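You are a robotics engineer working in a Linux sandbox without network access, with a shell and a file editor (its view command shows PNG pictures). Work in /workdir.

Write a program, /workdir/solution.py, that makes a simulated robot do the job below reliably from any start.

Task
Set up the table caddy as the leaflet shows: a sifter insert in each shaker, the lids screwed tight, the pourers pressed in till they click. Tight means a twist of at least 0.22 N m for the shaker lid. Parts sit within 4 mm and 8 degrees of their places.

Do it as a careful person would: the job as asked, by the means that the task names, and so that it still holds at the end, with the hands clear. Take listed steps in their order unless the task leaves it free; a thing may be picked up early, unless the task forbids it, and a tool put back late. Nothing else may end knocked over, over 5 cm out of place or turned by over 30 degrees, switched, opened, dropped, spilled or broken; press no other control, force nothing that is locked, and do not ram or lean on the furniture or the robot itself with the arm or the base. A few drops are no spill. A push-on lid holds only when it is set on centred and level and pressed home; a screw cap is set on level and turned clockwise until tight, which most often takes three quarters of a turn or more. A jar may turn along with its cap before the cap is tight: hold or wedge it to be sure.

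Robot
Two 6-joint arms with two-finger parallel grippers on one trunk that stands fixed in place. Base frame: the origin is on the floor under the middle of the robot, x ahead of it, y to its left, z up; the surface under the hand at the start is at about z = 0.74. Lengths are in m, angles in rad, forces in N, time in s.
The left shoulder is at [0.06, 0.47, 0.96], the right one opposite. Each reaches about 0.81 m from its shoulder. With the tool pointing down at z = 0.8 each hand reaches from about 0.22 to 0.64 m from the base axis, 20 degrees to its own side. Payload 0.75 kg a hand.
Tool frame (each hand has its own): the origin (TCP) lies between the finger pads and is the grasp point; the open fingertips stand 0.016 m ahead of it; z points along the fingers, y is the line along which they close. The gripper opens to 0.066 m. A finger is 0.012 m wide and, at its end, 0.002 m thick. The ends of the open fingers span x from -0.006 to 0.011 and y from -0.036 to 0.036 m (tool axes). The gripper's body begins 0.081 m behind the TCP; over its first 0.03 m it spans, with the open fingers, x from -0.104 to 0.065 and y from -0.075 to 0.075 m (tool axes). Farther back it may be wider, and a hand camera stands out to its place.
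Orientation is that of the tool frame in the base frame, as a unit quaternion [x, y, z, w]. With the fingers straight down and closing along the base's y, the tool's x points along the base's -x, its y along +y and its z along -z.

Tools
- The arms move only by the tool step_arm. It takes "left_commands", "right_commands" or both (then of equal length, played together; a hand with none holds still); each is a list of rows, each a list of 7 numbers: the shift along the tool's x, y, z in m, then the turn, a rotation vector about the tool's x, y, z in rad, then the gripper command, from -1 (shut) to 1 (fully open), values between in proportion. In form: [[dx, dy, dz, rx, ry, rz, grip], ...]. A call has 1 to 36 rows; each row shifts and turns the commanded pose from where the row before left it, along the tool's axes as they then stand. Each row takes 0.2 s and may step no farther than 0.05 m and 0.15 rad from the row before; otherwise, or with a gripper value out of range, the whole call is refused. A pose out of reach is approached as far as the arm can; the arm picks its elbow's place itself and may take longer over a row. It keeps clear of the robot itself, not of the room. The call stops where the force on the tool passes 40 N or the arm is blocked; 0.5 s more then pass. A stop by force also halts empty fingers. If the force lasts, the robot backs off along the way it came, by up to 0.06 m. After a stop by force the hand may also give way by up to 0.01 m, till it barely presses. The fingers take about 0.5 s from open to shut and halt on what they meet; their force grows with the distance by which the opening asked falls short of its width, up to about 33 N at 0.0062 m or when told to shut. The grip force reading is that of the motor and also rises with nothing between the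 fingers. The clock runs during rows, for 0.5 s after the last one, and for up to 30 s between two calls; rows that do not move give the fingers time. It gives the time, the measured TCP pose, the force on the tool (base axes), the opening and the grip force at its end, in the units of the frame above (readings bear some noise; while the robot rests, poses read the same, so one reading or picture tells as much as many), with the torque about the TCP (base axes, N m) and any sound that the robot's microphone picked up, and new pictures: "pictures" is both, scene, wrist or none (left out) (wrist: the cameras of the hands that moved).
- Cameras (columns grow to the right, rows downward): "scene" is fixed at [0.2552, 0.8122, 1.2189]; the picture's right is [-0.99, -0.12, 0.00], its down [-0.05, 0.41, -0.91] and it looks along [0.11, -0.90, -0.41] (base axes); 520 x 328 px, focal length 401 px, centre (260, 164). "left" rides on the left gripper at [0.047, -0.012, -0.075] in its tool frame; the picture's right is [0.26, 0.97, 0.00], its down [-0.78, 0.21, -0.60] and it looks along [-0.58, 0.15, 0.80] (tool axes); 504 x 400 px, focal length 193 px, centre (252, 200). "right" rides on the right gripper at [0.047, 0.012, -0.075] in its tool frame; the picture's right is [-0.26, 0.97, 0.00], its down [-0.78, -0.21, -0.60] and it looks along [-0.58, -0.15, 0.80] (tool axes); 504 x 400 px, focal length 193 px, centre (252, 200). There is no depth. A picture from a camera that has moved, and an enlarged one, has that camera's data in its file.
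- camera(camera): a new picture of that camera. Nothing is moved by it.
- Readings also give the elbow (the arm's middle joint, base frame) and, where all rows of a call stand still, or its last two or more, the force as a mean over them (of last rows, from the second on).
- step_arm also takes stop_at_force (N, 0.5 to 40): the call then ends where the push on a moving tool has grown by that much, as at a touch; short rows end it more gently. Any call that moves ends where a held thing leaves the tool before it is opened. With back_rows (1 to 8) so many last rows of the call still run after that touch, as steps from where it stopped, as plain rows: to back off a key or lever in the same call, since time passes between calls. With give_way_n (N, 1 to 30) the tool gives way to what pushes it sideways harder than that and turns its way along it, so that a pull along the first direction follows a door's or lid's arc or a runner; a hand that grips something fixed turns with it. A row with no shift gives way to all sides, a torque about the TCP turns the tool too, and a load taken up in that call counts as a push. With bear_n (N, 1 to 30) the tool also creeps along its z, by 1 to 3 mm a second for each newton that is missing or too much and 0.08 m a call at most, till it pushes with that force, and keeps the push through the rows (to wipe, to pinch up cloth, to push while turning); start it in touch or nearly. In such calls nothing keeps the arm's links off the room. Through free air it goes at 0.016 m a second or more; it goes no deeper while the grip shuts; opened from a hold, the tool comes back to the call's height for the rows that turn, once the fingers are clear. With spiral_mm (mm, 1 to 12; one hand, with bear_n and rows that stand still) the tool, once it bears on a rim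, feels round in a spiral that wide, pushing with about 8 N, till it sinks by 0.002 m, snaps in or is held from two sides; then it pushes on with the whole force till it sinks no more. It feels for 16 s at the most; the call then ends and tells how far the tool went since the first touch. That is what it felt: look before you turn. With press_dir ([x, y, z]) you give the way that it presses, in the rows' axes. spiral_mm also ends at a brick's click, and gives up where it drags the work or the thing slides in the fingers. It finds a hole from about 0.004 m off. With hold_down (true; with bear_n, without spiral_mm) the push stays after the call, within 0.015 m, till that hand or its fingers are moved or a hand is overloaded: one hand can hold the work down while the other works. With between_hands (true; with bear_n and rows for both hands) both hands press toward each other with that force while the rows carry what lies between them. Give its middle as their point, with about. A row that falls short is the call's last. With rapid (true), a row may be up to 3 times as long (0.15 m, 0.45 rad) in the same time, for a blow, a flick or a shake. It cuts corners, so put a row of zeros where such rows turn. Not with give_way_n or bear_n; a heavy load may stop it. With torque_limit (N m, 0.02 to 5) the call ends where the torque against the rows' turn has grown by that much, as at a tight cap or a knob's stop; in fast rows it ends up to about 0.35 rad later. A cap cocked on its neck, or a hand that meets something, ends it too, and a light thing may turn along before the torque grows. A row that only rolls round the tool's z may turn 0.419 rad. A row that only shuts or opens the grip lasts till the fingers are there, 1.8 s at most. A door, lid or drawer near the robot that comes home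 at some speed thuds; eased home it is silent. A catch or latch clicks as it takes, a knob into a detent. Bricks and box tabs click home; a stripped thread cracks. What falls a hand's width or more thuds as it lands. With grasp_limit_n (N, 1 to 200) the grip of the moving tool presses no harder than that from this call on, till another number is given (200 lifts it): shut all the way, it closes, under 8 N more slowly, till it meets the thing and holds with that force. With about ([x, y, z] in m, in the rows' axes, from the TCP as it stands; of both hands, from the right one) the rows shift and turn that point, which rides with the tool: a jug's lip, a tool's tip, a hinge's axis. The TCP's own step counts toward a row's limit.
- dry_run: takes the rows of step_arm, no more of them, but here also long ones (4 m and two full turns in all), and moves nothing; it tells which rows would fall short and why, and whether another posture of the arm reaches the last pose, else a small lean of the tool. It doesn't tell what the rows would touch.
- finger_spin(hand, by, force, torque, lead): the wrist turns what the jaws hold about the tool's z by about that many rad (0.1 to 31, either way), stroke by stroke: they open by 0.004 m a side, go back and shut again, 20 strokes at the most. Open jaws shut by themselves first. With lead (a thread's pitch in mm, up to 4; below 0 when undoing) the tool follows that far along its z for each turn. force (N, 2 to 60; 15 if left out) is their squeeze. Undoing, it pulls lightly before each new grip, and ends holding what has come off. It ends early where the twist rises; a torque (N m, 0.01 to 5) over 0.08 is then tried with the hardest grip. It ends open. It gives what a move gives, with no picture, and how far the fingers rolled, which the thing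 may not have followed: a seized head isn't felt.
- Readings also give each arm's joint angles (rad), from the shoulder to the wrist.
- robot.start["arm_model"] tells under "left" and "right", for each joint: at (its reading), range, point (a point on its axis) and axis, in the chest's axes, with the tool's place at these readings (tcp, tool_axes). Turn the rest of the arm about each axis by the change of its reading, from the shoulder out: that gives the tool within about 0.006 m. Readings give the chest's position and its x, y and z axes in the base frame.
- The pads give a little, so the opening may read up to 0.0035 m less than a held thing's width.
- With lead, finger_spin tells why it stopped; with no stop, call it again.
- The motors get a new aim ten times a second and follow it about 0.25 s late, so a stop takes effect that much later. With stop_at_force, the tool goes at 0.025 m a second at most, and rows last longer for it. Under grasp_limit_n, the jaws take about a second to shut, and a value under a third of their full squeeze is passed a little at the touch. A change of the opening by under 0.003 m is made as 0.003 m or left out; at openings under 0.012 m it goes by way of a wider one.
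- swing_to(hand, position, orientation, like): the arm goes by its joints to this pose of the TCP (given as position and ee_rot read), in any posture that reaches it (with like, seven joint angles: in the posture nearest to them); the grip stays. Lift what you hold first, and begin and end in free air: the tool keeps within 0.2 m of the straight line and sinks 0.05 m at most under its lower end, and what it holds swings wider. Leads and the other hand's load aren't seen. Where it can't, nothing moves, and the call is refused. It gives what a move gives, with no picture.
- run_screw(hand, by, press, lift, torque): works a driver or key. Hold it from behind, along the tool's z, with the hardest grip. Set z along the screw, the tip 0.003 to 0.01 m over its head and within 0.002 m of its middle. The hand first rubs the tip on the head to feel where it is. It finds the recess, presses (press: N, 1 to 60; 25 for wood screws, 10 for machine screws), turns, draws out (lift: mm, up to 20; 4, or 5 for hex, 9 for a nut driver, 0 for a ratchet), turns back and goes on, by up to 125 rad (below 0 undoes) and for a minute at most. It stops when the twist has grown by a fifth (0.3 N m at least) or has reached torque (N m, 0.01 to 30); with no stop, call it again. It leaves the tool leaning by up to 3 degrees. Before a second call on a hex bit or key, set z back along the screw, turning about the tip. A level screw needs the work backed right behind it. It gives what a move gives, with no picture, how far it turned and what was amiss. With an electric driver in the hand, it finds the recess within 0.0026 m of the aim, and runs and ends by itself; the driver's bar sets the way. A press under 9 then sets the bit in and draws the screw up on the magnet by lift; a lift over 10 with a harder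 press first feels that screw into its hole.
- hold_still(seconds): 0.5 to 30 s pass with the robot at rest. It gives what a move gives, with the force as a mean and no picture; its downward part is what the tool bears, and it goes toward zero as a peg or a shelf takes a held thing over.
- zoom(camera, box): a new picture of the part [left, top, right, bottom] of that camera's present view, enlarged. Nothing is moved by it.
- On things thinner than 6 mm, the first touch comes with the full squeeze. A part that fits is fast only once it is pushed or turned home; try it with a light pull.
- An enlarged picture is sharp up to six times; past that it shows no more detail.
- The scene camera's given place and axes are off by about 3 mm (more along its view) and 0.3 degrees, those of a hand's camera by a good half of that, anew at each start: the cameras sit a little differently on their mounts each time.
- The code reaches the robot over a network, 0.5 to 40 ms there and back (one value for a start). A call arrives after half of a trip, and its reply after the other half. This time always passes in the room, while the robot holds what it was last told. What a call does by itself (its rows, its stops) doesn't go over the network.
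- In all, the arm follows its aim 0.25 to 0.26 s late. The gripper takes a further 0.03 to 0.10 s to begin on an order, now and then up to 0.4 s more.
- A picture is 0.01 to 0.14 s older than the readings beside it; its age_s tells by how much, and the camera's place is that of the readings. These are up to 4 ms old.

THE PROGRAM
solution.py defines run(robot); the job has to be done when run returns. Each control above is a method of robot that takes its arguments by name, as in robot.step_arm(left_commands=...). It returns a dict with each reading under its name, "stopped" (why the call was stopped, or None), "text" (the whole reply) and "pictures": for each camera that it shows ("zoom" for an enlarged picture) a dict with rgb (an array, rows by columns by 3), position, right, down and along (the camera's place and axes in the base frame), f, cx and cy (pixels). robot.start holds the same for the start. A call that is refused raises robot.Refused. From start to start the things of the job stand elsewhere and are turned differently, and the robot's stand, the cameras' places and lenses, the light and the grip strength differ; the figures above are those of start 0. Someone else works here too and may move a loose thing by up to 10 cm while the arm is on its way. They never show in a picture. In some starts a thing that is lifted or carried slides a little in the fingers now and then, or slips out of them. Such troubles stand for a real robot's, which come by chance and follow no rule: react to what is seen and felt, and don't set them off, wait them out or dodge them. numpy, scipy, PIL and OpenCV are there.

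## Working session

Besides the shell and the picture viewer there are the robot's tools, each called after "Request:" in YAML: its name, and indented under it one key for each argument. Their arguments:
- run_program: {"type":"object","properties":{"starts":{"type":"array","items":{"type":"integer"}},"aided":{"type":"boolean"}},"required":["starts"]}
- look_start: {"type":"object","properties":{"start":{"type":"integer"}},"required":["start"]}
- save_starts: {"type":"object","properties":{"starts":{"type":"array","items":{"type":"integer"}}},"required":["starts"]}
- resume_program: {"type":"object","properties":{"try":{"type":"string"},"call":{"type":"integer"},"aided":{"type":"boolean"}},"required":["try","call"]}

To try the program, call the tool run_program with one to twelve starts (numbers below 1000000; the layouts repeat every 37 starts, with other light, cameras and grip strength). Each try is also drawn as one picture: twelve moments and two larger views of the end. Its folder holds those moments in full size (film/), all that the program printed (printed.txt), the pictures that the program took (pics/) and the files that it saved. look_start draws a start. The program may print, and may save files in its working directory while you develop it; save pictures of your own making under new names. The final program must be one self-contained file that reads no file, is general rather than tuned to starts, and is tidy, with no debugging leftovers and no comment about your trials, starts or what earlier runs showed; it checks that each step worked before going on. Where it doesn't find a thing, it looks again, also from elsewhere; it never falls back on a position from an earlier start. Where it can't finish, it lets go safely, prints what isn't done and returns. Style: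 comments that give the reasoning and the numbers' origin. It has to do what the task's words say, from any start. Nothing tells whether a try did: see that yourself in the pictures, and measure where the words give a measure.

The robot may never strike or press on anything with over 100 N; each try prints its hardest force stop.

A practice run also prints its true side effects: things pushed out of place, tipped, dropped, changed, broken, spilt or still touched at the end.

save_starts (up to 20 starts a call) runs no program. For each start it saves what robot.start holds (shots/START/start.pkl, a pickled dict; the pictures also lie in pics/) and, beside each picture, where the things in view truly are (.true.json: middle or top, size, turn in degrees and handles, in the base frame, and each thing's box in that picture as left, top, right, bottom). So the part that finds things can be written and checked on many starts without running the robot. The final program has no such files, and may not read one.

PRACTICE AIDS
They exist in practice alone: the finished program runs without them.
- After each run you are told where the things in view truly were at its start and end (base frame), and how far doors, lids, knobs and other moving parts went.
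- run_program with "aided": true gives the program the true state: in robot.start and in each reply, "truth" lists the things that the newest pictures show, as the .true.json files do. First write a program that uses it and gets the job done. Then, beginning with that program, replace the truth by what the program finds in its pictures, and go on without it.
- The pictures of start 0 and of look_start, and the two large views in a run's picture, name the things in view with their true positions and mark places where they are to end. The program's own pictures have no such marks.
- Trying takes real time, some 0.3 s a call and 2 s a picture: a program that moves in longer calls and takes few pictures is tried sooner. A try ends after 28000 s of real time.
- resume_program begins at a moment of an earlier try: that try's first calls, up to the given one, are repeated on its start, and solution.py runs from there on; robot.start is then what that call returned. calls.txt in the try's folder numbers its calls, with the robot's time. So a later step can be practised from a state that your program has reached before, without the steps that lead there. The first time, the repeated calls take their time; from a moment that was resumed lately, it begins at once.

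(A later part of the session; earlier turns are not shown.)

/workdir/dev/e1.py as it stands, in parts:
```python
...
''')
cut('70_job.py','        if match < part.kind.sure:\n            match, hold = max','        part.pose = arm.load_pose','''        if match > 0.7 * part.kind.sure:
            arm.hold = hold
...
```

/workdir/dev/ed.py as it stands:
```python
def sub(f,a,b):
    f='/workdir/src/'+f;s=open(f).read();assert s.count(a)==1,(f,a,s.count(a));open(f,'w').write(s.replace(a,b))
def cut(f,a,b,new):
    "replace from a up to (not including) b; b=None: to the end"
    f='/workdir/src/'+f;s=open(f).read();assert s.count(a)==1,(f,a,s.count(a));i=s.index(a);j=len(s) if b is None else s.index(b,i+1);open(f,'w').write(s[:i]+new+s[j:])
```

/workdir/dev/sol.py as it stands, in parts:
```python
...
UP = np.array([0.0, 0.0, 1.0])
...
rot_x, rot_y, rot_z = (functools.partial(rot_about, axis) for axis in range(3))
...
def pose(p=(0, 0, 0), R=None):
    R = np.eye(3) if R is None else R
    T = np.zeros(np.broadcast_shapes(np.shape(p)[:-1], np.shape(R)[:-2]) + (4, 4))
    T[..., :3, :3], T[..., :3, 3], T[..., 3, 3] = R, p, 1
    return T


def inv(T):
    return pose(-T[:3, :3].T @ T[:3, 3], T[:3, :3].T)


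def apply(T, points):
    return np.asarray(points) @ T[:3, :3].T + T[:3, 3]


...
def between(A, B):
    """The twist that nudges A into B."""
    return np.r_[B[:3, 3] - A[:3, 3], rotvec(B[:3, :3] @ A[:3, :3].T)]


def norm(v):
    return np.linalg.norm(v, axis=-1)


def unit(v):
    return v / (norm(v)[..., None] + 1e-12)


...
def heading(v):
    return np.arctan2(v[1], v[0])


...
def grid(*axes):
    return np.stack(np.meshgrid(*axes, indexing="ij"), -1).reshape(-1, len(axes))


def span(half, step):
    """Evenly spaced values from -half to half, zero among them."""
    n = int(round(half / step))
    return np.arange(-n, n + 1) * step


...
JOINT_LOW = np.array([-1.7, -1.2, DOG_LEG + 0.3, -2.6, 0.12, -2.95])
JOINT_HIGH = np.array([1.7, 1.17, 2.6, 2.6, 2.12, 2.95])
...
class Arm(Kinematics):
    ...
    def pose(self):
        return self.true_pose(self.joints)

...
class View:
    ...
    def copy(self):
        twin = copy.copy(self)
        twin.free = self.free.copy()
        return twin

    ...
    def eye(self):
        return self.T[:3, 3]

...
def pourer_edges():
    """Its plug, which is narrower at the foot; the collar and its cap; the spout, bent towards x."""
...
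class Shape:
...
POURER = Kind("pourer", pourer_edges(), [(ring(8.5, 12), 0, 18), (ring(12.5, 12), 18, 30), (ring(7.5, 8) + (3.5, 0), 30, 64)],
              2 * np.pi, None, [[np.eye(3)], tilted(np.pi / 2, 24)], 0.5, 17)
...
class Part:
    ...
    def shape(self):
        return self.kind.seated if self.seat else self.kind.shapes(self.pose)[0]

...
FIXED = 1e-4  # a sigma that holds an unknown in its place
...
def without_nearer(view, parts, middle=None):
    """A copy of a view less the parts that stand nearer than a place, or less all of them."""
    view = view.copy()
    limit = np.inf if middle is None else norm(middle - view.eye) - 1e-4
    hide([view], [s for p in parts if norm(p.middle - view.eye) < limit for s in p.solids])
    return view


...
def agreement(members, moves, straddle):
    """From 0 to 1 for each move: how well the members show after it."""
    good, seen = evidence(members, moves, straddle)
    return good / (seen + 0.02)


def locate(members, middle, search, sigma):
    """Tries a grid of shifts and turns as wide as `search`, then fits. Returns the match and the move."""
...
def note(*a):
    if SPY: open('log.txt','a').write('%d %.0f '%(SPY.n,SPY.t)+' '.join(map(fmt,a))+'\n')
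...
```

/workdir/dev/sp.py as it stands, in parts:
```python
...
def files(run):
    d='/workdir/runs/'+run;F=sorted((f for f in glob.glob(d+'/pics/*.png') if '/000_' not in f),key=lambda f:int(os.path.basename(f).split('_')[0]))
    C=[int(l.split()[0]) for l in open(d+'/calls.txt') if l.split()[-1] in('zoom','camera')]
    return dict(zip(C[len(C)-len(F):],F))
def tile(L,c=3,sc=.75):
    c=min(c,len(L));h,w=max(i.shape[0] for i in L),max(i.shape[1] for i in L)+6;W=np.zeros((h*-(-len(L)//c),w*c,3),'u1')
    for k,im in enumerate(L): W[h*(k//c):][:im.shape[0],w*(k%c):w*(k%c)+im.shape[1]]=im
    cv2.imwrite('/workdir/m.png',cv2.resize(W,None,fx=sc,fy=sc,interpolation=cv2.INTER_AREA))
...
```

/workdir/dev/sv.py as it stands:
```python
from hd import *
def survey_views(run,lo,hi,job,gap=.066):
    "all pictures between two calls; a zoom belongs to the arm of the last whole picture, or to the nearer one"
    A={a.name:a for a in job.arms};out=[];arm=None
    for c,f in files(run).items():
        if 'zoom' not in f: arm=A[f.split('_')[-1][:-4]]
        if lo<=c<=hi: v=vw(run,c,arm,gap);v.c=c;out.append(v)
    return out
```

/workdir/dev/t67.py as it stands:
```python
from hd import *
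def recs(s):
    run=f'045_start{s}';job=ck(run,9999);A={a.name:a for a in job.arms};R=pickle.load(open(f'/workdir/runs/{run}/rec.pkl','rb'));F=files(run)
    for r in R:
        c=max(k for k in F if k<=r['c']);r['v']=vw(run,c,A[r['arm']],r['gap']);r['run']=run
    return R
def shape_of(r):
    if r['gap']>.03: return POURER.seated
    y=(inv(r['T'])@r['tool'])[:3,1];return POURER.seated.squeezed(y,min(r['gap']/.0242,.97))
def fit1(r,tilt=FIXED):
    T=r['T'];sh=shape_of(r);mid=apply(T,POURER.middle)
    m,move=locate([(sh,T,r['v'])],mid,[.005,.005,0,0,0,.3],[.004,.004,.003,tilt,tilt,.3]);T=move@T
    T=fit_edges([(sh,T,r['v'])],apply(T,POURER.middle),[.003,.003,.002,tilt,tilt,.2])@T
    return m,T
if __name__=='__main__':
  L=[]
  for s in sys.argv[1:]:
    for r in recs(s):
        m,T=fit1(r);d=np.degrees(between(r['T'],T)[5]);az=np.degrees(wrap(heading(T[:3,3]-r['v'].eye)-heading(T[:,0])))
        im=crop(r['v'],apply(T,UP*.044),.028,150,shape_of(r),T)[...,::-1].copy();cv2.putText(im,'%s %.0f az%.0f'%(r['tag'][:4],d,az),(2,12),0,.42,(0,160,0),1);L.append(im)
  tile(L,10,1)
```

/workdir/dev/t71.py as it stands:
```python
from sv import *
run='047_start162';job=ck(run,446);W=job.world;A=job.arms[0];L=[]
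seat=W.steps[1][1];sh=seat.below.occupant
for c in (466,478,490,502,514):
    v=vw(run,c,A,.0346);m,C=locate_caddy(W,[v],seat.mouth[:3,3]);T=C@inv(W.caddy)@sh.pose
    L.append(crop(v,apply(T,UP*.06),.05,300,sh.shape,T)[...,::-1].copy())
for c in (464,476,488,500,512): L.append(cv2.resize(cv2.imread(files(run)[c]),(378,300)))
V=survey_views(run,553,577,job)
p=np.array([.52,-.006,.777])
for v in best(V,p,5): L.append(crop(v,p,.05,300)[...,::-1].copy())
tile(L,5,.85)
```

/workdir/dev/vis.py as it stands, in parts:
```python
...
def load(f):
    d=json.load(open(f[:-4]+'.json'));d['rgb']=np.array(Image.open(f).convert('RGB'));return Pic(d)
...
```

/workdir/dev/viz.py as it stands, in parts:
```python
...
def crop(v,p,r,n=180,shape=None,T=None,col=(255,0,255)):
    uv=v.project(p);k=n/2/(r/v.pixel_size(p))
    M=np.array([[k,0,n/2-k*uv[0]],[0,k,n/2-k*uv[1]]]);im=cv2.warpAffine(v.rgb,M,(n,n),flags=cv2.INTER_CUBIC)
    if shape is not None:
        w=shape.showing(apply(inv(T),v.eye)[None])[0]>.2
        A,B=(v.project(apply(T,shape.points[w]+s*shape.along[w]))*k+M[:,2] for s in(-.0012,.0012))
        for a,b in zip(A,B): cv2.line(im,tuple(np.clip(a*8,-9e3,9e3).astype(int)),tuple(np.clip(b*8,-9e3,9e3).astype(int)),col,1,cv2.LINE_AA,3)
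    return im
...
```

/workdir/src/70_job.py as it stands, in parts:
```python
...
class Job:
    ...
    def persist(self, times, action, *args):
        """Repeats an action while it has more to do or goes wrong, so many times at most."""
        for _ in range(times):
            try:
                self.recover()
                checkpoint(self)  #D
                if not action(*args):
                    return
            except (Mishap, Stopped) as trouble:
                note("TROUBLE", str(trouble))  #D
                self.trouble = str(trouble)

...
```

```bash
cd /workdir/dev && export OMP_NUM_THREADS=1 OPENBLAS_NUM_THREADS=1 && grep -v "way\|ck cpu" ../runs/047_start162/log.txt | awk '$1>=440' | cut -c1-190 | head -70; ls ../runs/047_start162/ck | sort -n | tr '\n' ' '; python3 t71.py
```

```text
445 471 AGAIN 0.7832 [-0.6 0.7 2.0 -0.5 0.5 0.0]
445 471 LEG insert left 0.7346 0.036 0.01389 0.6 [0.383 0.101 0.762] oregano [0.436 -0.083 0.833]
451 484 confirm insert 0.8014 [-0.1 -2.1 -0.7 -0.0 0.0 0.0]
454 487 confirm insert 0.8333 [-0.2 0.1 0.1 -0.0 0.0 0.0]
456 489 at [1.2 -0.1 0.9 0.2 -0.2 -0.1]
458 492 grip 0.0346 0.036 [-0.8 0.5 -3.0 -0.1 0.4 0.1]
464 498 held 0.7473 [-1.1 0.6 -0.7 -0.0 0.0 0.0] 0.0346
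466 500 caddy 0.757 [0.6 -0.0 -0.3 0.6 -0.1 0.4]
468 502  dip [0.0 0.3 1.9 -0.2 0.2 0.4] -2.54
470 506  up [-2.3 0.7 -0.6]
471 507  in [1.3 -0.6 -2.0] [-11.3, 13.4, 4.1]
472 509  wiggle [1.6 -0.7 -2.1]
476 513 held 0.7315 [-0.2 -0.3 0.2 0.1 0.1 -0.0] 0.0346
478 514 caddy 0.789 [0.1 -1.1 -1.4 0.5 -0.3 -0.2]
480 517  dip [-1.3 -0.3 3.2 -0.4 0.1 0.0] -1.725
482 521  up [-1.2 1.1 -0.7]
483 522  in [-0.3 -1.5 -0.3] [-9.7, 13.3, 6.3]
484 524  wiggle [-0.703 -0.302 -0.779]
488 528 held 0.7383 [-0.0 -0.0 -0.1 0.0 -0.0 -0.0] 0.0346
490 530 caddy 0.7652 [-0.9 -0.2 -0.8 0.7 -0.3 0.2]
492 532  dip [0.2 -0.6 2.6 -0.5 0.2 0.2] -3.091
494 536  up [-1.0 1.4 0.4]
495 537  in [0.900 -0.635 -0.899] [-8.8, 11.8, 4.2]
496 539  wiggle [0.6 -1.3 -1.1]
500 543 held 0.748 [0.0 -0.1 0.2 0.1 0.0 -0.0] 0.0346
502 544 caddy 0.762 [-0.5 -0.7 -1.1 0.6 -0.4 -0.1]
504 546  dip [0.7 0.6 1.7 -0.5 0.0 0.3] -3.126
506 551  up [-0.750 0.497 0.380]
507 552  in [0.7 -1.4 0.1] [-10.7, 13.3, 5.6]
508 554  wiggle [-0.0 -1.6 0.3]
512 558 held 0.7479 [-0.1 0.2 -0.3 0.0 0.0 -0.0] 0.0346
514 559 caddy 0.7704 [-0.4 0.5 0.1 0.7 -0.1 -0.1]
516 561  dip [-0.5 0.4 1.5 -0.1 -0.1 0.3] -2.107
518 566  up [-1.9 0.3 -0.3]
519 567  in [0.8 -1.5 -0.4] [-10.1, 13.2, 4.1]
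520 569  wiggle [-0.448 -0.818 -0.481]
520 569 TROUBLE the insert does not go in
527 576 held 0.7468 [0.2 1.1 -0.1 -0.1 0.1 0.0] 0.0346
529 579 down [2.8 -0.6 1.2 -0.1 -0.1 0.5]
535 584 confirm insert 0.8056 [0.6 -0.6 0.5 -0.0 0.0 0.0]
535 584 LEG insert right 1.078 0.036 0.01311 0.45 [0.389 0.093 0.761] cheese [0.437 -0.151 0.833]
542 604 confirm insert 0.7964 [0.9 3.6 0.5 0.0 -0.0 -0.0]
545 607 confirm insert 0.8235 [-0.0 0.1 0.1 0.0 -0.0 -0.0]
547 609 at [-0.7 -0.1 -0.5 -0.3 0.2 0.1]
549 611 grip 0.0346 0.036 [1.2 1.1 1.0 0.3 0.0 0.0]
552 617 !! step_arm stopped in row 11 (right hand): the held thing left the tool; the commanded pose is now the measured one thud
552 617 TROUBLE stopped in row 11 (right hand): the held thing left the tool; the commanded pose is now the measured one
577 638 EXC Traceback (most recent call last):
  File "solution.py", line 2783, in run
    job.work()
    ~~~~~~~~^^
  File "solution.py", line 2733, in work
    self.persist(6 * len(seats) + 8, self.advance, seats)
    ~~~~~~~~~~~~^^^^^^^^^^^^^^^^^^^^^^^^^^^^^^^^^^^^^^^^^
  File "solution.py", line 2718, in persist
    self.recover()
    ~~~~~~~~~~~~^^
  File "solution.py", line 2688, in recover
    self.search(part)
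    ~~~~~~~~~~~^^^^^^
  File "solution.py", line 2265, in search
    match, T = locate_part(world, part, nearest_views(views, part.middle)) if views else (0.0, None)
               ~~~~~~~~~~~^^^^^^^^^^^^^^^^^^^^^^^^^^^^^^^^^^^^^^^^^^^^^^^^
  File "solution.py", line 1557, in locate_part
    match, move = locate([(part.shape, part.pose, v) for v in views], part.middle,
                  ~~~~~~^^^^^^^^^^^^^^^^^^^^^^^^^^^^^^^^^^^^^^^^^^^^^^^^^^^^^^^^^^
                         [far, far, 0, *tilt * (part.kind is CARD), 0.15 * turns],
                         ^^^^^^^^^^^^^^^^^^^^^^^^^^^^^^^^^^^^^^^^^^^^^^^^^^^^^^^^^
                         [0.004, 0.004, 0.0005 if part.kind is CARD else 0.001, *tilt, 0.08 if turns else FIXED])
                         ^^^^^^^^^^^^^^^^^^^^^^^^^^^^^^^^^^^^^^^^^^^^^^^^^^^^^^^^^^^^^^^^^^^^^^^^^^^^^^^^^^^^^^^^
0 196 247 281 334 361 397 445 535 
```

View /workdir/m.png

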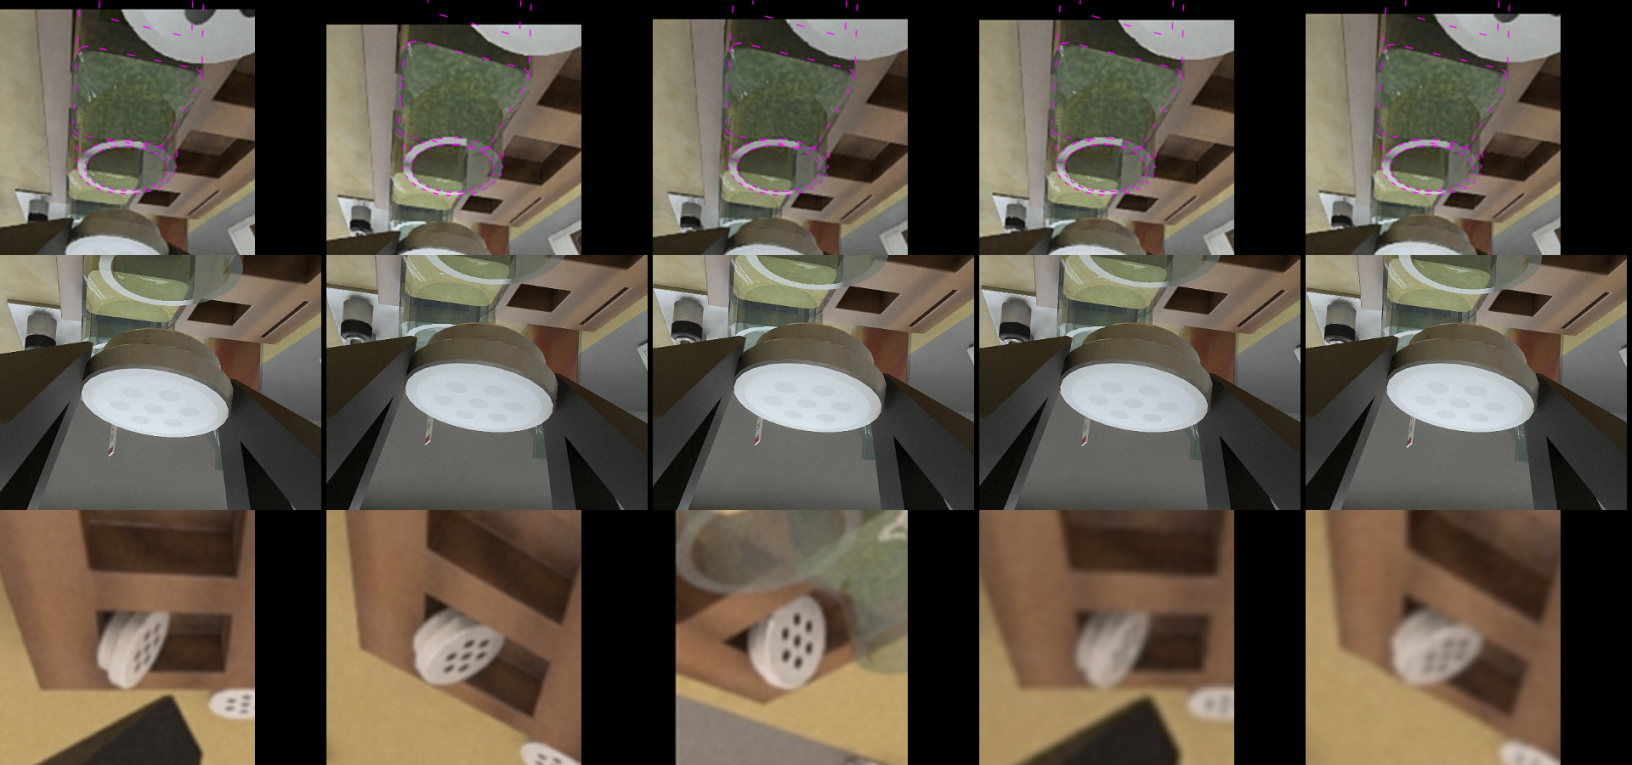

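```bash
cd /workdir/dev && export OMP_NUM_THREADS=1 OPENBLAS_NUM_THREADS=1 && python3 - <<'E'
from ed import *
sub('70_job.py','''            except (Mishap, Stopped) as trouble:
                note("TROUBLE", str(trouble))  #D
''','''            except Exception as trouble:  # a mishap, a stop, or a fit that breaks down on a poor picture
                note("TROUBLE", str(trouble))  #D
                isinstance(trouble, (Mishap, Stopped)) or (note("EXC", traceback.format_exc()), print("EXC", repr(trouble)))  #D
''')
E
grep  "LEG pourer\|confirm pourer\|POINT\|votes\|TROUBLE" ../runs/047_start159/log.txt | cut -c1-170; for s in 164 165; do echo $s; grep  "POINT\|votes\|TROUBLE" ../runs/047_start$s/log.txt | cut -c1-170; done; grep -n "spout_turned" ../src/*.py
```

```text
1117 1420 LEG pourer right 1.66 0.0242 0.024 0.45 [0.378 -0.350 0.791] olive oil [0.528 -0.064 0.866]
1122 1427 confirm pourer 0.6397 [-0.5 0.5 -0.2 -0.0 0.0 5.3]
1125 1430 confirm pourer 0.6613 [-0.0 -0.1 0.3 0.0 -0.0 0.6]
1163 1475 votes [-1.1 -3.0 -0.9] 2.865 0.7277 0.7277
1163 1475 POINT olive oil 0.5945 1.116 right
1163 1475 LEG pourer right 1.54 0.0242 0.024 0.3 [0.378 -0.420 0.791] chilli oil [0.462 -0.087 0.866]
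1167 1485 confirm pourer 0.5985 [-0.8 0.0 -0.5 0.0 0.0 -4.9]
1170 1487 confirm pourer 0.6705 [-0.2 0.1 0.1 0.0 0.0 -3.4]
1209 1528 votes [11.1 -15.8 16.7] -177.6 0.6873 0.4913
1209 1528 votes [-174.7 -174.9 -146.4] 11.46 0.7005 0.6312
1209 1528 POINT chilli oil 0.6519 174.7 right
1238 1576 votes [-6.1 -5.8 -7.1] -5.73 0.7152 0.7152
1238 1576 POINT chilli oil 0.6657 146.4 right
1265 1620 votes [-2.9 -3.3 -3.7] -2.865 0.7732 0.7732
1265 1620 POINT chilli oil 0.699 115.3 right
1296 1673 votes [-1.2 -1.9 -0.1] -5.73 0.7803 0.7803
1296 1673 POINT chilli oil 0.7183 82.18 right
1322 1706 votes [-3.1 -0.3 -2.8] 5.73 0.7513 0.7513
1322 1706 POINT chilli oil 0.6747 50.64 right
1349 1742 votes [-1.7 -3.8 8.0] 8.594 0.6502 0.6428
1349 1742 POINT chilli oil 0.6791 17.97 right
1376 1776 votes [-1.4 -3.3 19.8] 0 0.7171 0.7171
1376 1776 POINT chilli oil 0.6379 1.382 right
1376 1776 LEG pourer right 1.54 0.0242 0.024 0.3 [0.379 -0.280 0.790] vinegar [0.396 -0.109 0.866]
1380 1780 confirm pourer 0.7476 [-0.5 1.0 -0.4 0.0 0.0 6.8]
1383 1783 confirm pourer 0.7517 [-0.1 -0.1 0.0 -0.0 -0.0 1.1]
1422 1823 votes [6.4 -5.9 -1.8] -11.46 0.6585 0.616
1422 1823 POINT vinegar 0.4439 1.847 right
164
1201 1516 votes [-9.6 10.7 22.6] -11.46 0.6937 0.6706
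1201 1516 POINT vinegar 0.6268 -10.65 right
1232 1568 votes [-5.6 10.9 18.0] -11.46 0.7 0.6185
1232 1568 POINT vinegar 0.6366 -10.92 right
1263 1620 votes [-10.7 -17.7 16.3] 14.32 0.7019 0.6651
1263 1620 POINT vinegar 0.6263 10.73 right
1294 1672 votes [-14.5 -11.1 18.2] 5.73 0.6615 0.6615
1294 1672 POINT vinegar 0.6371 11.12 right
1325 1724 votes [-8.0 -2.7 -5.0] 5.73 0.6943 0.6943
1325 1724 POINT vinegar 0.6546 4.981 right
1374 1787 votes [14.1 -3.6 -5.2] 5.73 0.6453 0.6453
1374 1787 POINT chilli oil 0.5826 3.617 right
1403 1831 votes [11.8 -2.1 -6.0] 5.73 0.6107 0.6107
1403 1831 POINT chilli oil 0.5305 2.126 right
1450 1896 votes [-5.6 -25.8 -5.1] 5.73 0.7488 0.7488
1450 1896 POINT olive oil 0.6452 5.636 right
1476 1940 votes [-2.1 -1.6 -0.7] 8.594 0.7851 0.7775
1476 1940 POINT olive oil 0.6444 1.566 right
165
405 385 TROUBLE the fingers missed the insert
548 547 TROUBLE the insert has moved
1206 1477 votes [10.2 11.3 9.4] -5.73 0.7273 0.7273
1206 1477 POINT vinegar 0.634 -10.21 right
1235 1523 votes [3.5 0.7 1.1] -8.594 0.7394 0.7286
1235 1523 POINT vinegar 0.6206 -1.062 right
1283 1584 votes [17.4 11.9 -6.4] -2.865 0.6784 0.6784
1283 1584 POINT chilli oil 0.5627 -11.86 right
1312 1627 votes [8.5 7.2 12.9] -22.92 0.7053 0.6058
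1312 1627 POINT chilli oil 0.5615 -8.485 right
1341 1668 votes [12.7 18.8 -12.3] -14.32 0.6744 0.6598
1341 1668 POINT chilli oil 0.5873 -12.7 right
1370 1711 votes [11.5 9.9 -17.9] -34.38 0.6866 0.6243
1370 1711 POINT chilli oil 0.5438 -9.939 right
1399 1752 votes [4.0 -4.9 -25.9] 5.73 0.6608 0.6608
1399 1752 POINT chilli oil 0.5687 4.941 right
1448 1818 votes [-3.1 -1.8 -4.0] -2.865 0.7352 0.7352
1448 1818 POINT olive oil 0.7017 3.068 right
1476 1860 votes [-0.4 -0.3 -22.9] 8.594 0.7328 0.7289
1476 1860 POINT olive oil 0.6755 0.4259 right
../src/60_finding.py:72:def spout_turned(views, T, margin):
../src/60_finding.py:118:        T = spout_turned(views, T, 1)
```

```bash
cd /workdir/dev && export OMP_NUM_THREADS=1 OPENBLAS_NUM_THREADS=1 && cat t68.py; cat viz.py; cat sp.py
```

```text
from t67 import *
import time,sol
sol.note=lambda *a:print("   ",*[np.round(x,2) if not isinstance(x,str) else x for x in a])
for s in (147,148,149,150,152,153,154,156):
    R=recs(s);W=ck(R[0]['run'],9999).world
    for i,r in enumerate(R):
        if r['tag']!='seated': continue
        p=min(W.of(POURER),key=lambda p:norm(p.pose[:3,3]-r['T'][:3,3]));V=[x['v'] for x in R[i+1:i+4]];out=[];t=time.time()
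        for a in (0,1.5,3.1):
            p.pose=r['T']@pose(R=rot_z(a));m,turn=spout_turn(W,p,V);out.append(np.degrees(wrap(turn+a)))
        print(s,round(m,2),np.round(out,1),round(time.time()-t,1))
from ds import *
def crop(v,p,r,n=180,shape=None,T=None,col=(255,0,255)):
    uv=v.project(p);k=n/2/(r/v.pixel_size(p))
    M=np.array([[k,0,n/2-k*uv[0]],[0,k,n/2-k*uv[1]]]);im=cv2.warpAffine(v.rgb,M,(n,n),flags=cv2.INTER_CUBIC)
    if shape is not None:
        w=shape.showing(apply(inv(T),v.eye)[None])[0]>.2
        A,B=(v.project(apply(T,shape.points[w]+s*shape.along[w]))*k+M[:,2] for s in(-.0012,.0012))
        for a,b in zip(A,B): cv2.line(im,tuple(np.clip(a*8,-9e3,9e3).astype(int)),tuple(np.clip(b*8,-9e3,9e3).astype(int)),col,1,cv2.LINE_AA,3)
    return im
def best(V,p,n=8):
    near=[v for v,g in zip(V,sharpest(V,p[None],n)) if g[0]];near.sort(key=lambda v:norm(p-v.eye)/v.f);return near
KN={k.name:k for k in WANTED}
import sys,glob,cv2,numpy as np,os,functools
@functools.cache
def files(run):
    d='/workdir/runs/'+run;F=sorted((f for f in glob.glob(d+'/pics/*.png') if '/000_' not in f),key=lambda f:int(os.path.basename(f).split('_')[0]))
    C=[int(l.split()[0]) for l in open(d+'/calls.txt') if l.split()[-1] in('zoom','camera')]
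    return dict(zip(C[len(C)-len(F):],F))
def tile(L,c=3,sc=.75):
    c=min(c,len(L));h,w=max(i.shape[0] for i in L),max(i.shape[1] for i in L)+6;W=np.zeros((h*-(-len(L)//c),w*c,3),'u1')
    for k,im in enumerate(L): W[h*(k//c):][:im.shape[0],w*(k%c):w*(k%c)+im.shape[1]]=im
    cv2.imwrite('/workdir/m.png',cv2.resize(W,None,fx=sc,fy=sc,interpolation=cv2.INTER_AREA))
if __name__=='__main__':
    L=[]
    for a in sys.argv[1:]:
        if 'start' in a: run=a;continue
        im=cv2.imread(files(run)[int(a)]);cv2.putText(im,a,(4,16),0,.55,(255,0,255),1);L.append(im)
    tile(L)
```

```bash
cd /workdir/dev && export OMP_NUM_THREADS=1 OPENBLAS_NUM_THREADS=1 && cat > t81.py <<'E'
from sv import *
def triples(pat='047'):
    out=[]
    for d in sorted(glob.glob('/workdir/runs/'+pat+'_*')):
        run=os.path.basename(d);F=files(run)
        P=[l.split() for l in open(d+'/log.txt') if ' POINT ' in l]
        for w in P:
            c=int(w[0]);job=ck(run,c);W=job.world;name=' '.join(w[3:-3])
            p=next(s.occupant for s in W.steps[-1] if s.name==name);V=[]
            for k in [k for k in F if k<=c][-3:]:
                vs=[vw(run,k,a,.066) for a in job.arms]
                f=json.load(open(F[k][:-3]+'json'))['f']
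                # the arm whose inverse is in range and whose roll of the mount is the smaller
                vs=[v for v in vs if np.isfinite(v.T).all() and (v.joints>JOINT_LOW-.05).all() and (v.joints<JOINT_HIGH+.05).all()]
                v=max(vs,key=lambda v:locate([(p.shape,p.pose,v)],p.middle,[.005,.005,0,0,0,0],[.004,.004,.003,FIXED,FIXED,FIXED])[0]);v.c=k;V.append(v)
            out.append(dict(run=run,c=c,W=W,p=p,V=V,name=name,miss=float(w[-2])))
    return out
def fit(p,T,view):
    match, move = locate([(p.shape, T, view)], apply(T, POURER.middle),[0.005, 0.005, 0, 0, 0, 0.3], [0.004, 0.004, 0.003, FIXED, FIXED, 0.3])
    T = move @ T
    return match, p.shape.fit([view], T, [0.003, 0.003, 0.002, FIXED, FIXED, 0.2])
if __name__=='__main__':
    R=triples();L=[]
    for r in R:
        p=r['p'];V=[without_nearer(v,r['W'].parts,p.middle) for v in r['V']];fs=[fit(p,p.pose,v) for v in V];a=np.degrees([between(p.pose,f[1])[5] for f in fs])
        e=[apply(inv(p.pose),v.eye)-UP*.05 for v in V]
        print(r['run'][-3:],r['c'],r['name'],r['miss'],a.round(),[(int(np.degrees(heading(x))),int(np.degrees(np.arcsin(unit(x)[2]))),int(norm(x)*100)) for x in e],[round(float(f[0]),2) for f in fs])
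        if np.ptp(a)>22 and len(L)<24:
            for v,f,x in zip(V,fs,a):
                im=crop(v,apply(f[1],UP*.043),.027,260,p.shape,f[1])[...,::-1].copy();cv2.putText(im,'%s %d %.0f'%(r['run'][-3:],v.c,x),(2,12),0,.45,(0,255,0),1);L.append(im)
    tile(L,6,1)
E
python3 t81.py
```

```text
159 1163 olive oil 1.116 [-1. -4. -1.] [(10, 40, 14), (-59, 41, 14), (79, 40, 14)] [0.59, 0.66, 0.6]
159 1209 chilli oil 174.7 [11. -1. 13.] [(11, 40, 14), (-48, 37, 14), (70, 39, 14)] [0.68, 0.63, 0.46]
159 1238 chilli oil 146.4 [-6. -6. -7.] [(17, 49, 14), (69, 41, 14), (-106, 59, 14)] [0.7, 0.67, 0.6]
159 1265 chilli oil 115.3 [-3. -3. -4.] [(25, 42, 14), (72, 40, 14), (-11, 47, 14)] [0.71, 0.7, 0.74]
159 1296 chilli oil 82.18 [-1. -2.  0.] [(4, 40, 14), (-43, 47, 14), (76, 47, 14)] [0.69, 0.69, 0.71]
159 1322 chilli oil 50.64 [-3. -0. -3.] [(-1, 38, 14), (59, 38, 14), (-67, 86, 13)] [0.69, 0.64, 0.8]
159 1349 chilli oil 17.97 [ -2.  -4. -27.] [(17, 42, 14), (-32, 39, 14), (86, 39, 14)] [0.71, 0.68, 0.55]
159 1376 chilli oil 1.382 [-1. -3. 26.] [(11, 39, 14), (-50, 37, 14), (70, 39, 14)] [0.64, 0.7, 0.52]
159 1422 vinegar 1.847 [  6.  -6. -26.] [(30, 42, 14), (-64, 57, 14), (99, 38, 14)] [0.45, 0.68, 0.49]
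160 1604 chilli oil 7.452 [ -8. -10.  -6.] [(80, 47, 13), (-45, 40, 14), (-119, 66, 14)] [0.52, 0.62, 0.71]
160 1633 chilli oil -4.045 [-16.  21.   1.] [(81, 46, 14), (-45, 40, 14), (-119, 66, 14)] [0.51, 0.51, 0.77]
160 1662 chilli oil -1.521 [ 2. -7. -3.] [(81, 46, 14), (-46, 40, 14), (-118, 66, 14)] [0.54, 0.6, 0.74]
160 1710 vinegar 1.181 [-0. -5. 17.] [(112, 48, 19), (-58, 66, 13), (-84, 38, 14)] [0.48, 0.66, 0.63]
161 1221 olive oil -2.207 [0. 2. 3.] [(-90, 37, 14), (179, 59, 13), (-30, 58, 13)] [0.61, 0.65, 0.72]
161 1278 chilli oil -5.815 [6. 3. 6.] [(-21, 40, 14), (-69, 41, 14), (13, 46, 14)] [0.7, 0.69, 0.65]
161 1303 chilli oil -0.9054 [ 1. -1.  1.] [(-21, 40, 14), (-69, 41, 14), (14, 46, 14)] [0.68, 0.67, 0.68]
161 1348 vinegar 2.567 [-3. -5. -2.] [(-21, 40, 14), (-81, 40, 14), (8, 41, 14)] [0.67, 0.62, 0.68]
163 1084 olive oil -2.336 [2. 2. 3.] [(-179, 78, 13), (-16, 49, 14), (-67, 44, 15)] [0.74, 0.7, 0.66]
163 1130 chilli oil 7.658 [-8. 30. -8.] [(-21, 42, 14), (-98, 42, 14), (15, 48, 14)] [0.69, 0.61, 0.67]
163 1157 chilli oil 1.54 [-2. -2. -2.] [(-20, 42, 14), (-98, 42, 14), (14, 48, 14)] [0.67, 0.67, 0.68]
163 1203 vinegar 6.96 [-7. -8. 32.] [(1, 39, 14), (-58, 39, 14), (1, 76, 14)] [0.69, 0.66, 0.7]
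163 1229 vinegar 1.163 [-1. -3. -1.] [(0, 38, 14), (-57, 39, 14), (2, 77, 14)] [0.69, 0.68, 0.62]
164 1201 vinegar -10.65 [-10.   9.  28.] [(-9, 38, 14), (50, 39, 14), (-9, 78, 13)] [0.63, 0.55, 0.72]
164 1232 vinegar -10.92 [ -8. -11.  18.] [(-9, 37, 14), (50, 39, 14), (-8, 78, 13)] [0.65, 0.6, 0.7]
164 1263 vinegar 10.73 [ 26. -17.  15.] [(-8, 38, 14), (50, 39, 14), (-8, 78, 13)] [0.58, 0.64, 0.72]
164 1294 vinegar 11.12 [ -7. -11.  18.] [(-8, 39, 14), (50, 39, 14), (-10, 77, 13)] [0.61, 0.6, 0.71]
164 1325 vinegar 4.981 [-9. -3. -5.] [(-9, 39, 14), (50, 39, 14), (-8, 78, 13)] [0.64, 0.6, 0.71]
164 1374 chilli oil 3.617 [ 15.  -4. -25.] [(12, 42, 14), (50, 38, 14), (-24, 49, 20)] [0.59, 0.66, 0.53]
164 1403 chilli oil 2.126 [-3. -2. -5.] [(13, 41, 14), (50, 38, 14), (-24, 49, 20)] [0.61, 0.67, 0.56]
164 1450 olive oil 5.636 [ -6. -27.  -5.] [(12, 42, 13), (80, 40, 14), (-76, 79, 13)] [0.64, 0.46, 0.8]
164 1476 olive oil 1.566 [-2. -1. -1.] [(12, 41, 14), (80, 40, 14), (-73, 78, 13)] [0.64, 0.58, 0.8]
165 1206 vinegar -10.21 [ 10.  11. -12.] [(2, 39, 14), (73, 60, 14), (-37, 40, 14)] [0.63, 0.66, 0.56]
165 1235 vinegar -1.062 [ -0.   1. -19.] [(2, 40, 14), (72, 60, 14), (-37, 40, 14)] [0.61, 0.67, 0.57]
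165 1283 chilli oil -11.86 [18.  7. -9.] [(23, 40, 14), (59, 38, 14), (-8, 41, 14)] [0.57, 0.56, 0.57]
165 1312 chilli oil -8.485 [ 9. 10. -6.] [(23, 41, 14), (60, 38, 14), (-8, 40, 14)] [0.56, 0.53, 0.55]
165 1341 chilli oil -12.7 [ 13. -15. -10.] [(23, 40, 14), (60, 39, 14), (-7, 40, 14)] [0.59, 0.5, 0.63]
165 1370 chilli oil -9.939 [ 12. -20. -18.] [(23, 41, 14), (60, 38, 14), (-8, 40, 14)] [0.58, 0.52, 0.63]
165 1399 chilli oil 4.941 [  4. -35. -26.] [(22, 40, 14), (59, 39, 14), (-8, 40, 14)] [0.59, 0.51, 0.62]
165 1448 olive oil 3.068 [-3. -2. -5.] [(13, 47, 14), (-97, 65, 13), (109, 42, 14)] [0.7, 0.73, 0.55]
165 1476 olive oil 0.4259 [-0. -0.  3.] [(14, 47, 14), (-95, 65, 14), (110, 42, 14)] [0.67, 0.76, 0.49]
166 1208 olive oil -5.28 [6. 3. 5.] [(11, 42, 14), (-58, 39, 14), (2, 76, 13)] [0.71, 0.65, 0.77]
166 1233 olive oil 2.569 [-1. -3. -3.] [(10, 40, 14), (-58, 39, 14), (1, 76, 13)] [0.71, 0.67, 0.79]
166 1279 chilli oil -3.316 [  6.   3. -25.] [(0, 38, 14), (-60, 40, 14), (1, 76, 13)] [0.69, 0.72, 0.75]
166 1305 chilli oil -3.1 [4. 1. 3.] [(0, 38, 14), (-59, 39, 14), (1, 76, 13)] [0.68, 0.69, 0.74]
166 1331 chilli oil -0.9216 [ 1. -1.  1.] [(0, 41, 14), (-60, 39, 14), (2, 76, 13)] [0.69, 0.68, 0.72]
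166 1377 vinegar -2.408 [ 2. -0.  4.] [(0, 38, 14), (-59, 39, 14), (38, 40, 14)] [0.7, 0.67, 0.63]
167 1078 olive oil -2.374 [2. 4. 2.] [(-51, 40, 14), (179, 77, 13), (-120, 39, 14)] [0.62, 0.75, 0.65]
167 1124 chilli oil 1.554 [-2. -6. -1.] [(-20, 43, 14), (-69, 40, 14), (14, 48, 13)] [0.66, 0.61, 0.71]
167 1168 vinegar -5.786 [ 10.   6. -26.] [(0, 38, 14), (-60, 38, 13), (-4, 77, 13)] [0.73, 0.65, 0.73]
167 1194 vinegar -5.193 [5. 1. 6.] [(0, 38, 14), (-59, 38, 13), (-3, 77, 13)] [0.69, 0.66, 0.7]
167 1220 vinegar -0.2657 [ 1. -3.  0.] [(0, 38, 14), (-60, 37, 14), (-5, 77, 13)] [0.65, 0.66, 0.7]
168 2610 olive oil -1.598 [10. -0.  2.] [(54, 41, 14), (-18, 43, 14), (-86, 40, 14)] [0.45, 0.5, 0.65]
168 2660 chilli oil -1.79 [ 22. -18.   2.] [(52, 41, 14), (-48, 42, 14), (-91, 77, 14)] [0.61, 0.52, 0.76]
169 1354 olive oil -2.936 [2. 4. 3.] [(159, 64, 14), (-17, 48, 14), (-70, 48, 13)] [0.72, 0.7, 0.69]
169 1400 chilli oil 3.64 [-4. -6. -3.] [(-22, 42, 14), (-67, 43, 13), (12, 46, 14)] [0.64, 0.71, 0.65]
169 1429 chilli oil 1.507 [-12.  -1.   1.] [(-21, 42, 13), (-66, 43, 14), (13, 47, 14)] [0.57, 0.71, 0.67]
169 1475 vinegar -3.229 [3. 1. 4.] [(0, 40, 14), (-60, 40, 14), (3, 75, 13)] [0.7, 0.71, 0.67]
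169 1501 vinegar -0.7095 [ 1. -2.  1.] [(0, 39, 14), (-61, 41, 14), (3, 75, 13)] [0.7, 0.69, 0.71]
170 1309 vinegar 1.1 [ 5. -1. -1.] [(2, 39, 14), (75, 60, 14), (-36, 41, 14)] [0.63, 0.63, 0.62]
170 1360 chilli oil 1.457 [-5.  4. -1.] [(-6, 42, 14), (61, 39, 14), (-125, 78, 14)] [0.59, 0.56, 0.76]
170 1406 olive oil 10.72 [-11. -10. -11.] [(31, 38, 14), (-33, 75, 14), (112, 42, 14)] [0.63, 0.79, 0.54]
170 1432 olive oil 1.024 [-1. -1. -2.] [(31, 39, 14), (-34, 75, 14), (112, 42, 14)] [0.62, 0.83, 0.58]
```

View /workdir/m.png

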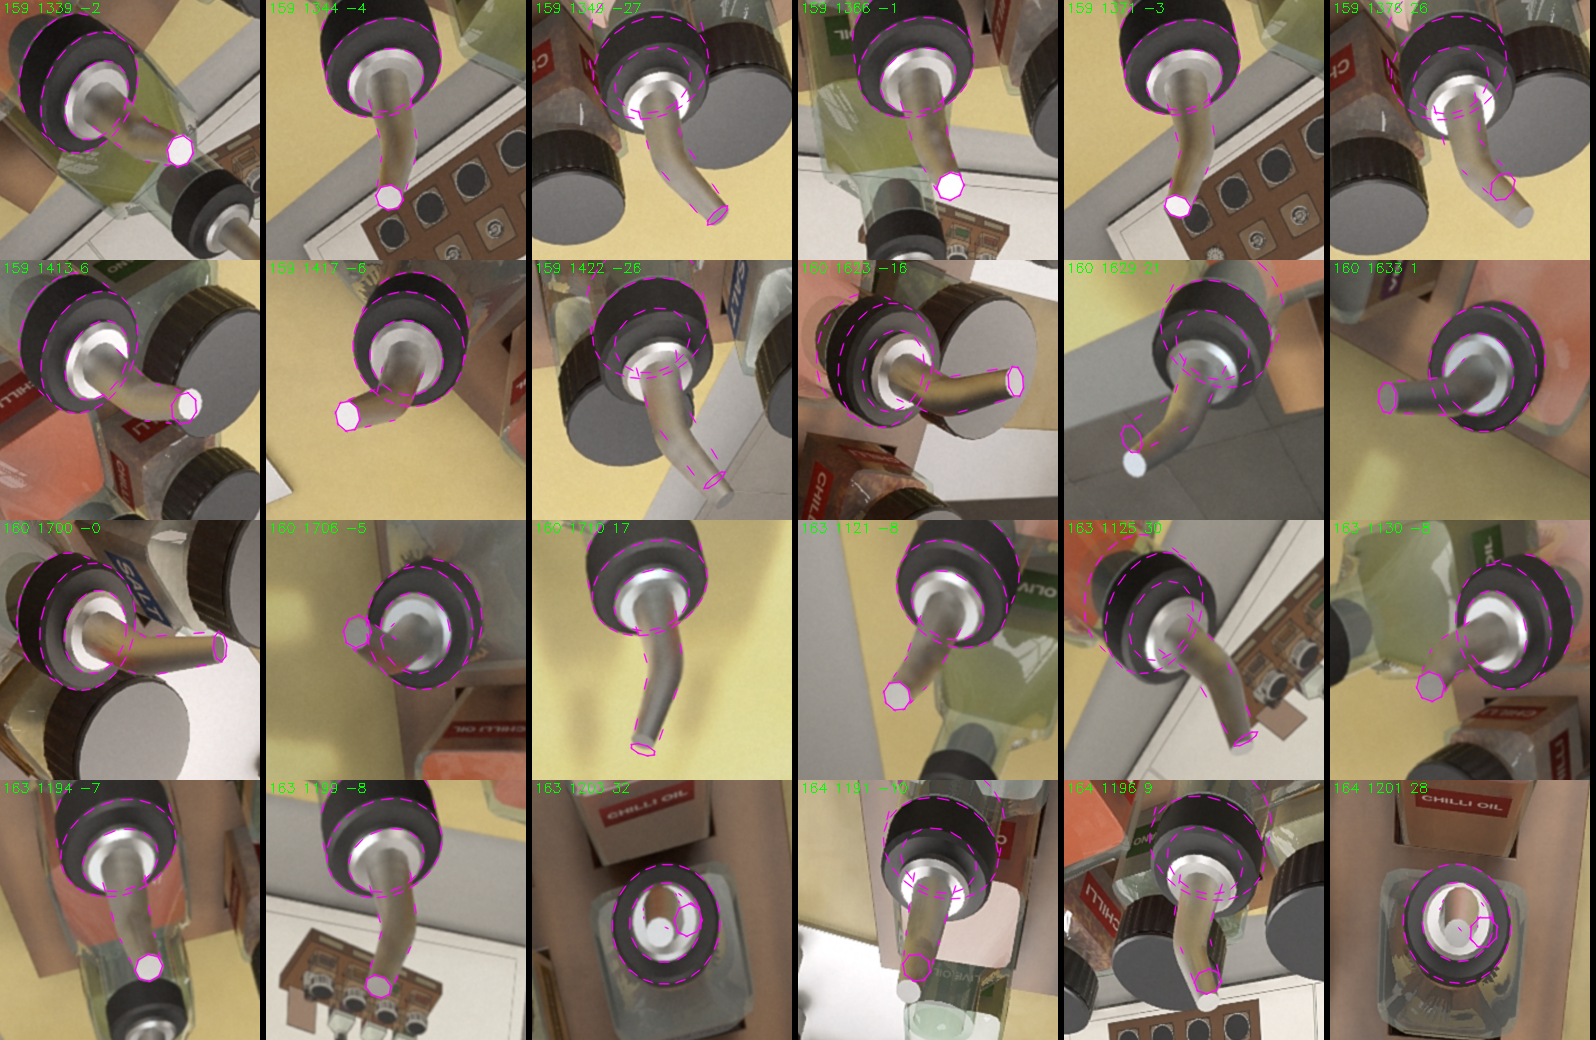

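```bash
cd /workdir/dev && export OMP_NUM_THREADS=1 OPENBLAS_NUM_THREADS=1 && cat > t82.py <<'E'
from t81 import *
import time
R=triples()
def fine(p,T,v,st,far=.004,step=.001,sig=.2,pen=.0,shape=None,reach=(.0015,.001)):
    shape=shape or p.shape;mid=apply(T,POURER.middle)
    z=unit(mid-v.eye);x=unit(np.cross(z,UP));y=np.cross(z,x)
    tw=grid(span(far,step),span(far,step),span(.45,.045))
    poses=pose(T[:3,3]+tw[:,:2]@np.array([x,y]),rot_z(tw[:,2])@T[:3,:3])
    s=agreement([(shape,np.eye(4),v)],poses,st)/(1+pen*norm(tw/[.004,.004,.3])**2)
    T0=poses[s.argmax()]
    T=shape.fit([v],T0,[.002,.002,.002,FIXED,FIXED,sig],reach)
    return agreement([(shape,T,v)],np.eye(4)[None],.002)[0],T
if __name__=='__main__':
  for name,f in dict(old=lambda p,v:fit(p,p.pose,v),s10=lambda p,v:fine(p,p.pose,v,.001),s10p=lambda p,v:fine(p,p.pose,v,.001,pen=.025),s15p=lambda p,v:fine(p,p.pose,v,.0015,pen=.025),s07=lambda p,v:fine(p,p.pose,v,.0007,pen=.025),s10r=lambda p,v:fine(p,p.pose,v,.001,pen=.025,reach=(.001,.001)),s10w=lambda p,v:fine(p,p.pose,v,.001,far=.006,pen=.025)).items():
    A=[];M=[];t=time.time()
    for r in R:
        if r['c']==1209: continue
        p=r['p'];V=[without_nearer(v,r['W'].parts,p.middle) for v in r['V']];fs=[f(p,v) for v in V];A.append(np.degrees([between(p.pose,x[1])[5] for x in fs]));M+=[x[0] for x in fs]
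    A=np.array(A);d=abs(A-np.median(A,1)[:,None]);print(name,'ptp',np.percentile(np.ptp(A,axis=1),[25,50,75,90,100]).round(1),'n>6:',(d>6).sum(),'2nd',np.percentile(np.sort(d,1)[:,1],[50,90,100]).round(1),np.mean(M).round(3),'%.0fs'%(time.time()-t))
E
python3 t82.py
```

```text
old ptp [ 2.4  5.6 28.7 38.  42.9] n>6: 34 2nd [ 1.  10.6 20.1] 0.649 1s
s10 ptp [ 2.2  3.8 10.5 28.8 40.8] n>6: 17 2nd [0.9 3.4 5.4] 0.653 2s
s10p ptp [ 2.   2.7  4.2 10.  35. ] n>6: 8 2nd [0.6 3.3 9.9] 0.653 2s
s15p ptp [ 1.7  3.6  5.4 13.6 38.3] n>6: 13 2nd [ 0.7  2.9 17.2] 0.653 2s
s07 ptp [ 1.6  2.6  4.3 10.2 40.9] n>6: 10 2nd [0.7 1.9 9.9] 0.652 2s
s10r ptp [ 1.6  2.8  4.3  9.5 35. ] n>6: 9 2nd [ 0.7  3.4 10.3] 0.652 2s
s10w ptp [ 2.   2.7  4.2  9.9 35. ] n>6: 7 2nd [0.6 3.3 5.4] 0.654 4s
```

```bash
cd /workdir/dev && export OMP_NUM_THREADS=1 OPENBLAS_NUM_THREADS=1 && cat > t83.py <<'E'
from t82 import *
L=[]
E=[e for e in pourer_edges() if e[0][2]>17]
def heavy(k,paint): return Shape([(*e[:5],paint,e[6]*k) if e[0][2]>61.5 and not e[4].any() else e for e in E])
for name,sh,pen in (('x1',None,.025),('x3',heavy(3,'mirror'),.025),('x3 pen5',heavy(3,'mirror'),.05),('x3steel',heavy(3,'steel'),.025),('x6',heavy(6,'mirror'),.025)):
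    A=[];FS=[]
    for r in R:
        if r['c']==1209: continue
        p=r['p'];V=[without_nearer(v,r['W'].parts,p.middle) for v in r['V']];fs=[fine(p,p.pose,v,.001,far=.006,pen=pen,shape=sh) for v in V];a=np.degrees([between(p.pose,x[1])[5] for x in fs]);A.append(a)
        if name=='x3' and np.ptp(a)>6:
            for v,f,x in zip(V,fs,a):
                im=crop(v,apply(f[1],UP*.043),.027,260,p.shape,f[1])[...,::-1].copy();cv2.putText(im,'%s %d %.0f'%(r['run'][-3:],v.c,x),(2,12),0,.45,(0,255,0),1);L.append(im)
    A=np.array(A);d=abs(A-np.median(A,1)[:,None]);print(name,'ptp',np.percentile(np.ptp(A,axis=1),[25,50,75,90,100]).round(1),'n>6:',(d>6).sum(),'2nd',np.percentile(np.sort(d,1)[:,1],[50,90,100]).round(1))
tile(L[:24],6,1)
E
python3 t83.py
```

```text
x1 ptp [ 2.   2.7  4.2  9.9 35. ] n>6: 7 2nd [0.6 3.3 5.4]
x3 ptp [ 1.9  2.6  4.4  8.4 38.4] n>6: 8 2nd [ 0.6  2.4 11.9]
x3 pen5 ptp [ 1.9  2.5  4.2  6.5 35. ] n>6: 5 2nd [0.7 1.8 5.4]
x3steel ptp [ 1.2  2.4  4.3 20.2 57.9] n>6: 13 2nd [ 0.5  2.6 20.8]
x6 ptp [ 2.   2.6  4.7 28.8 34. ] n>6: 10 2nd [0.7 2.5 7.2]
```

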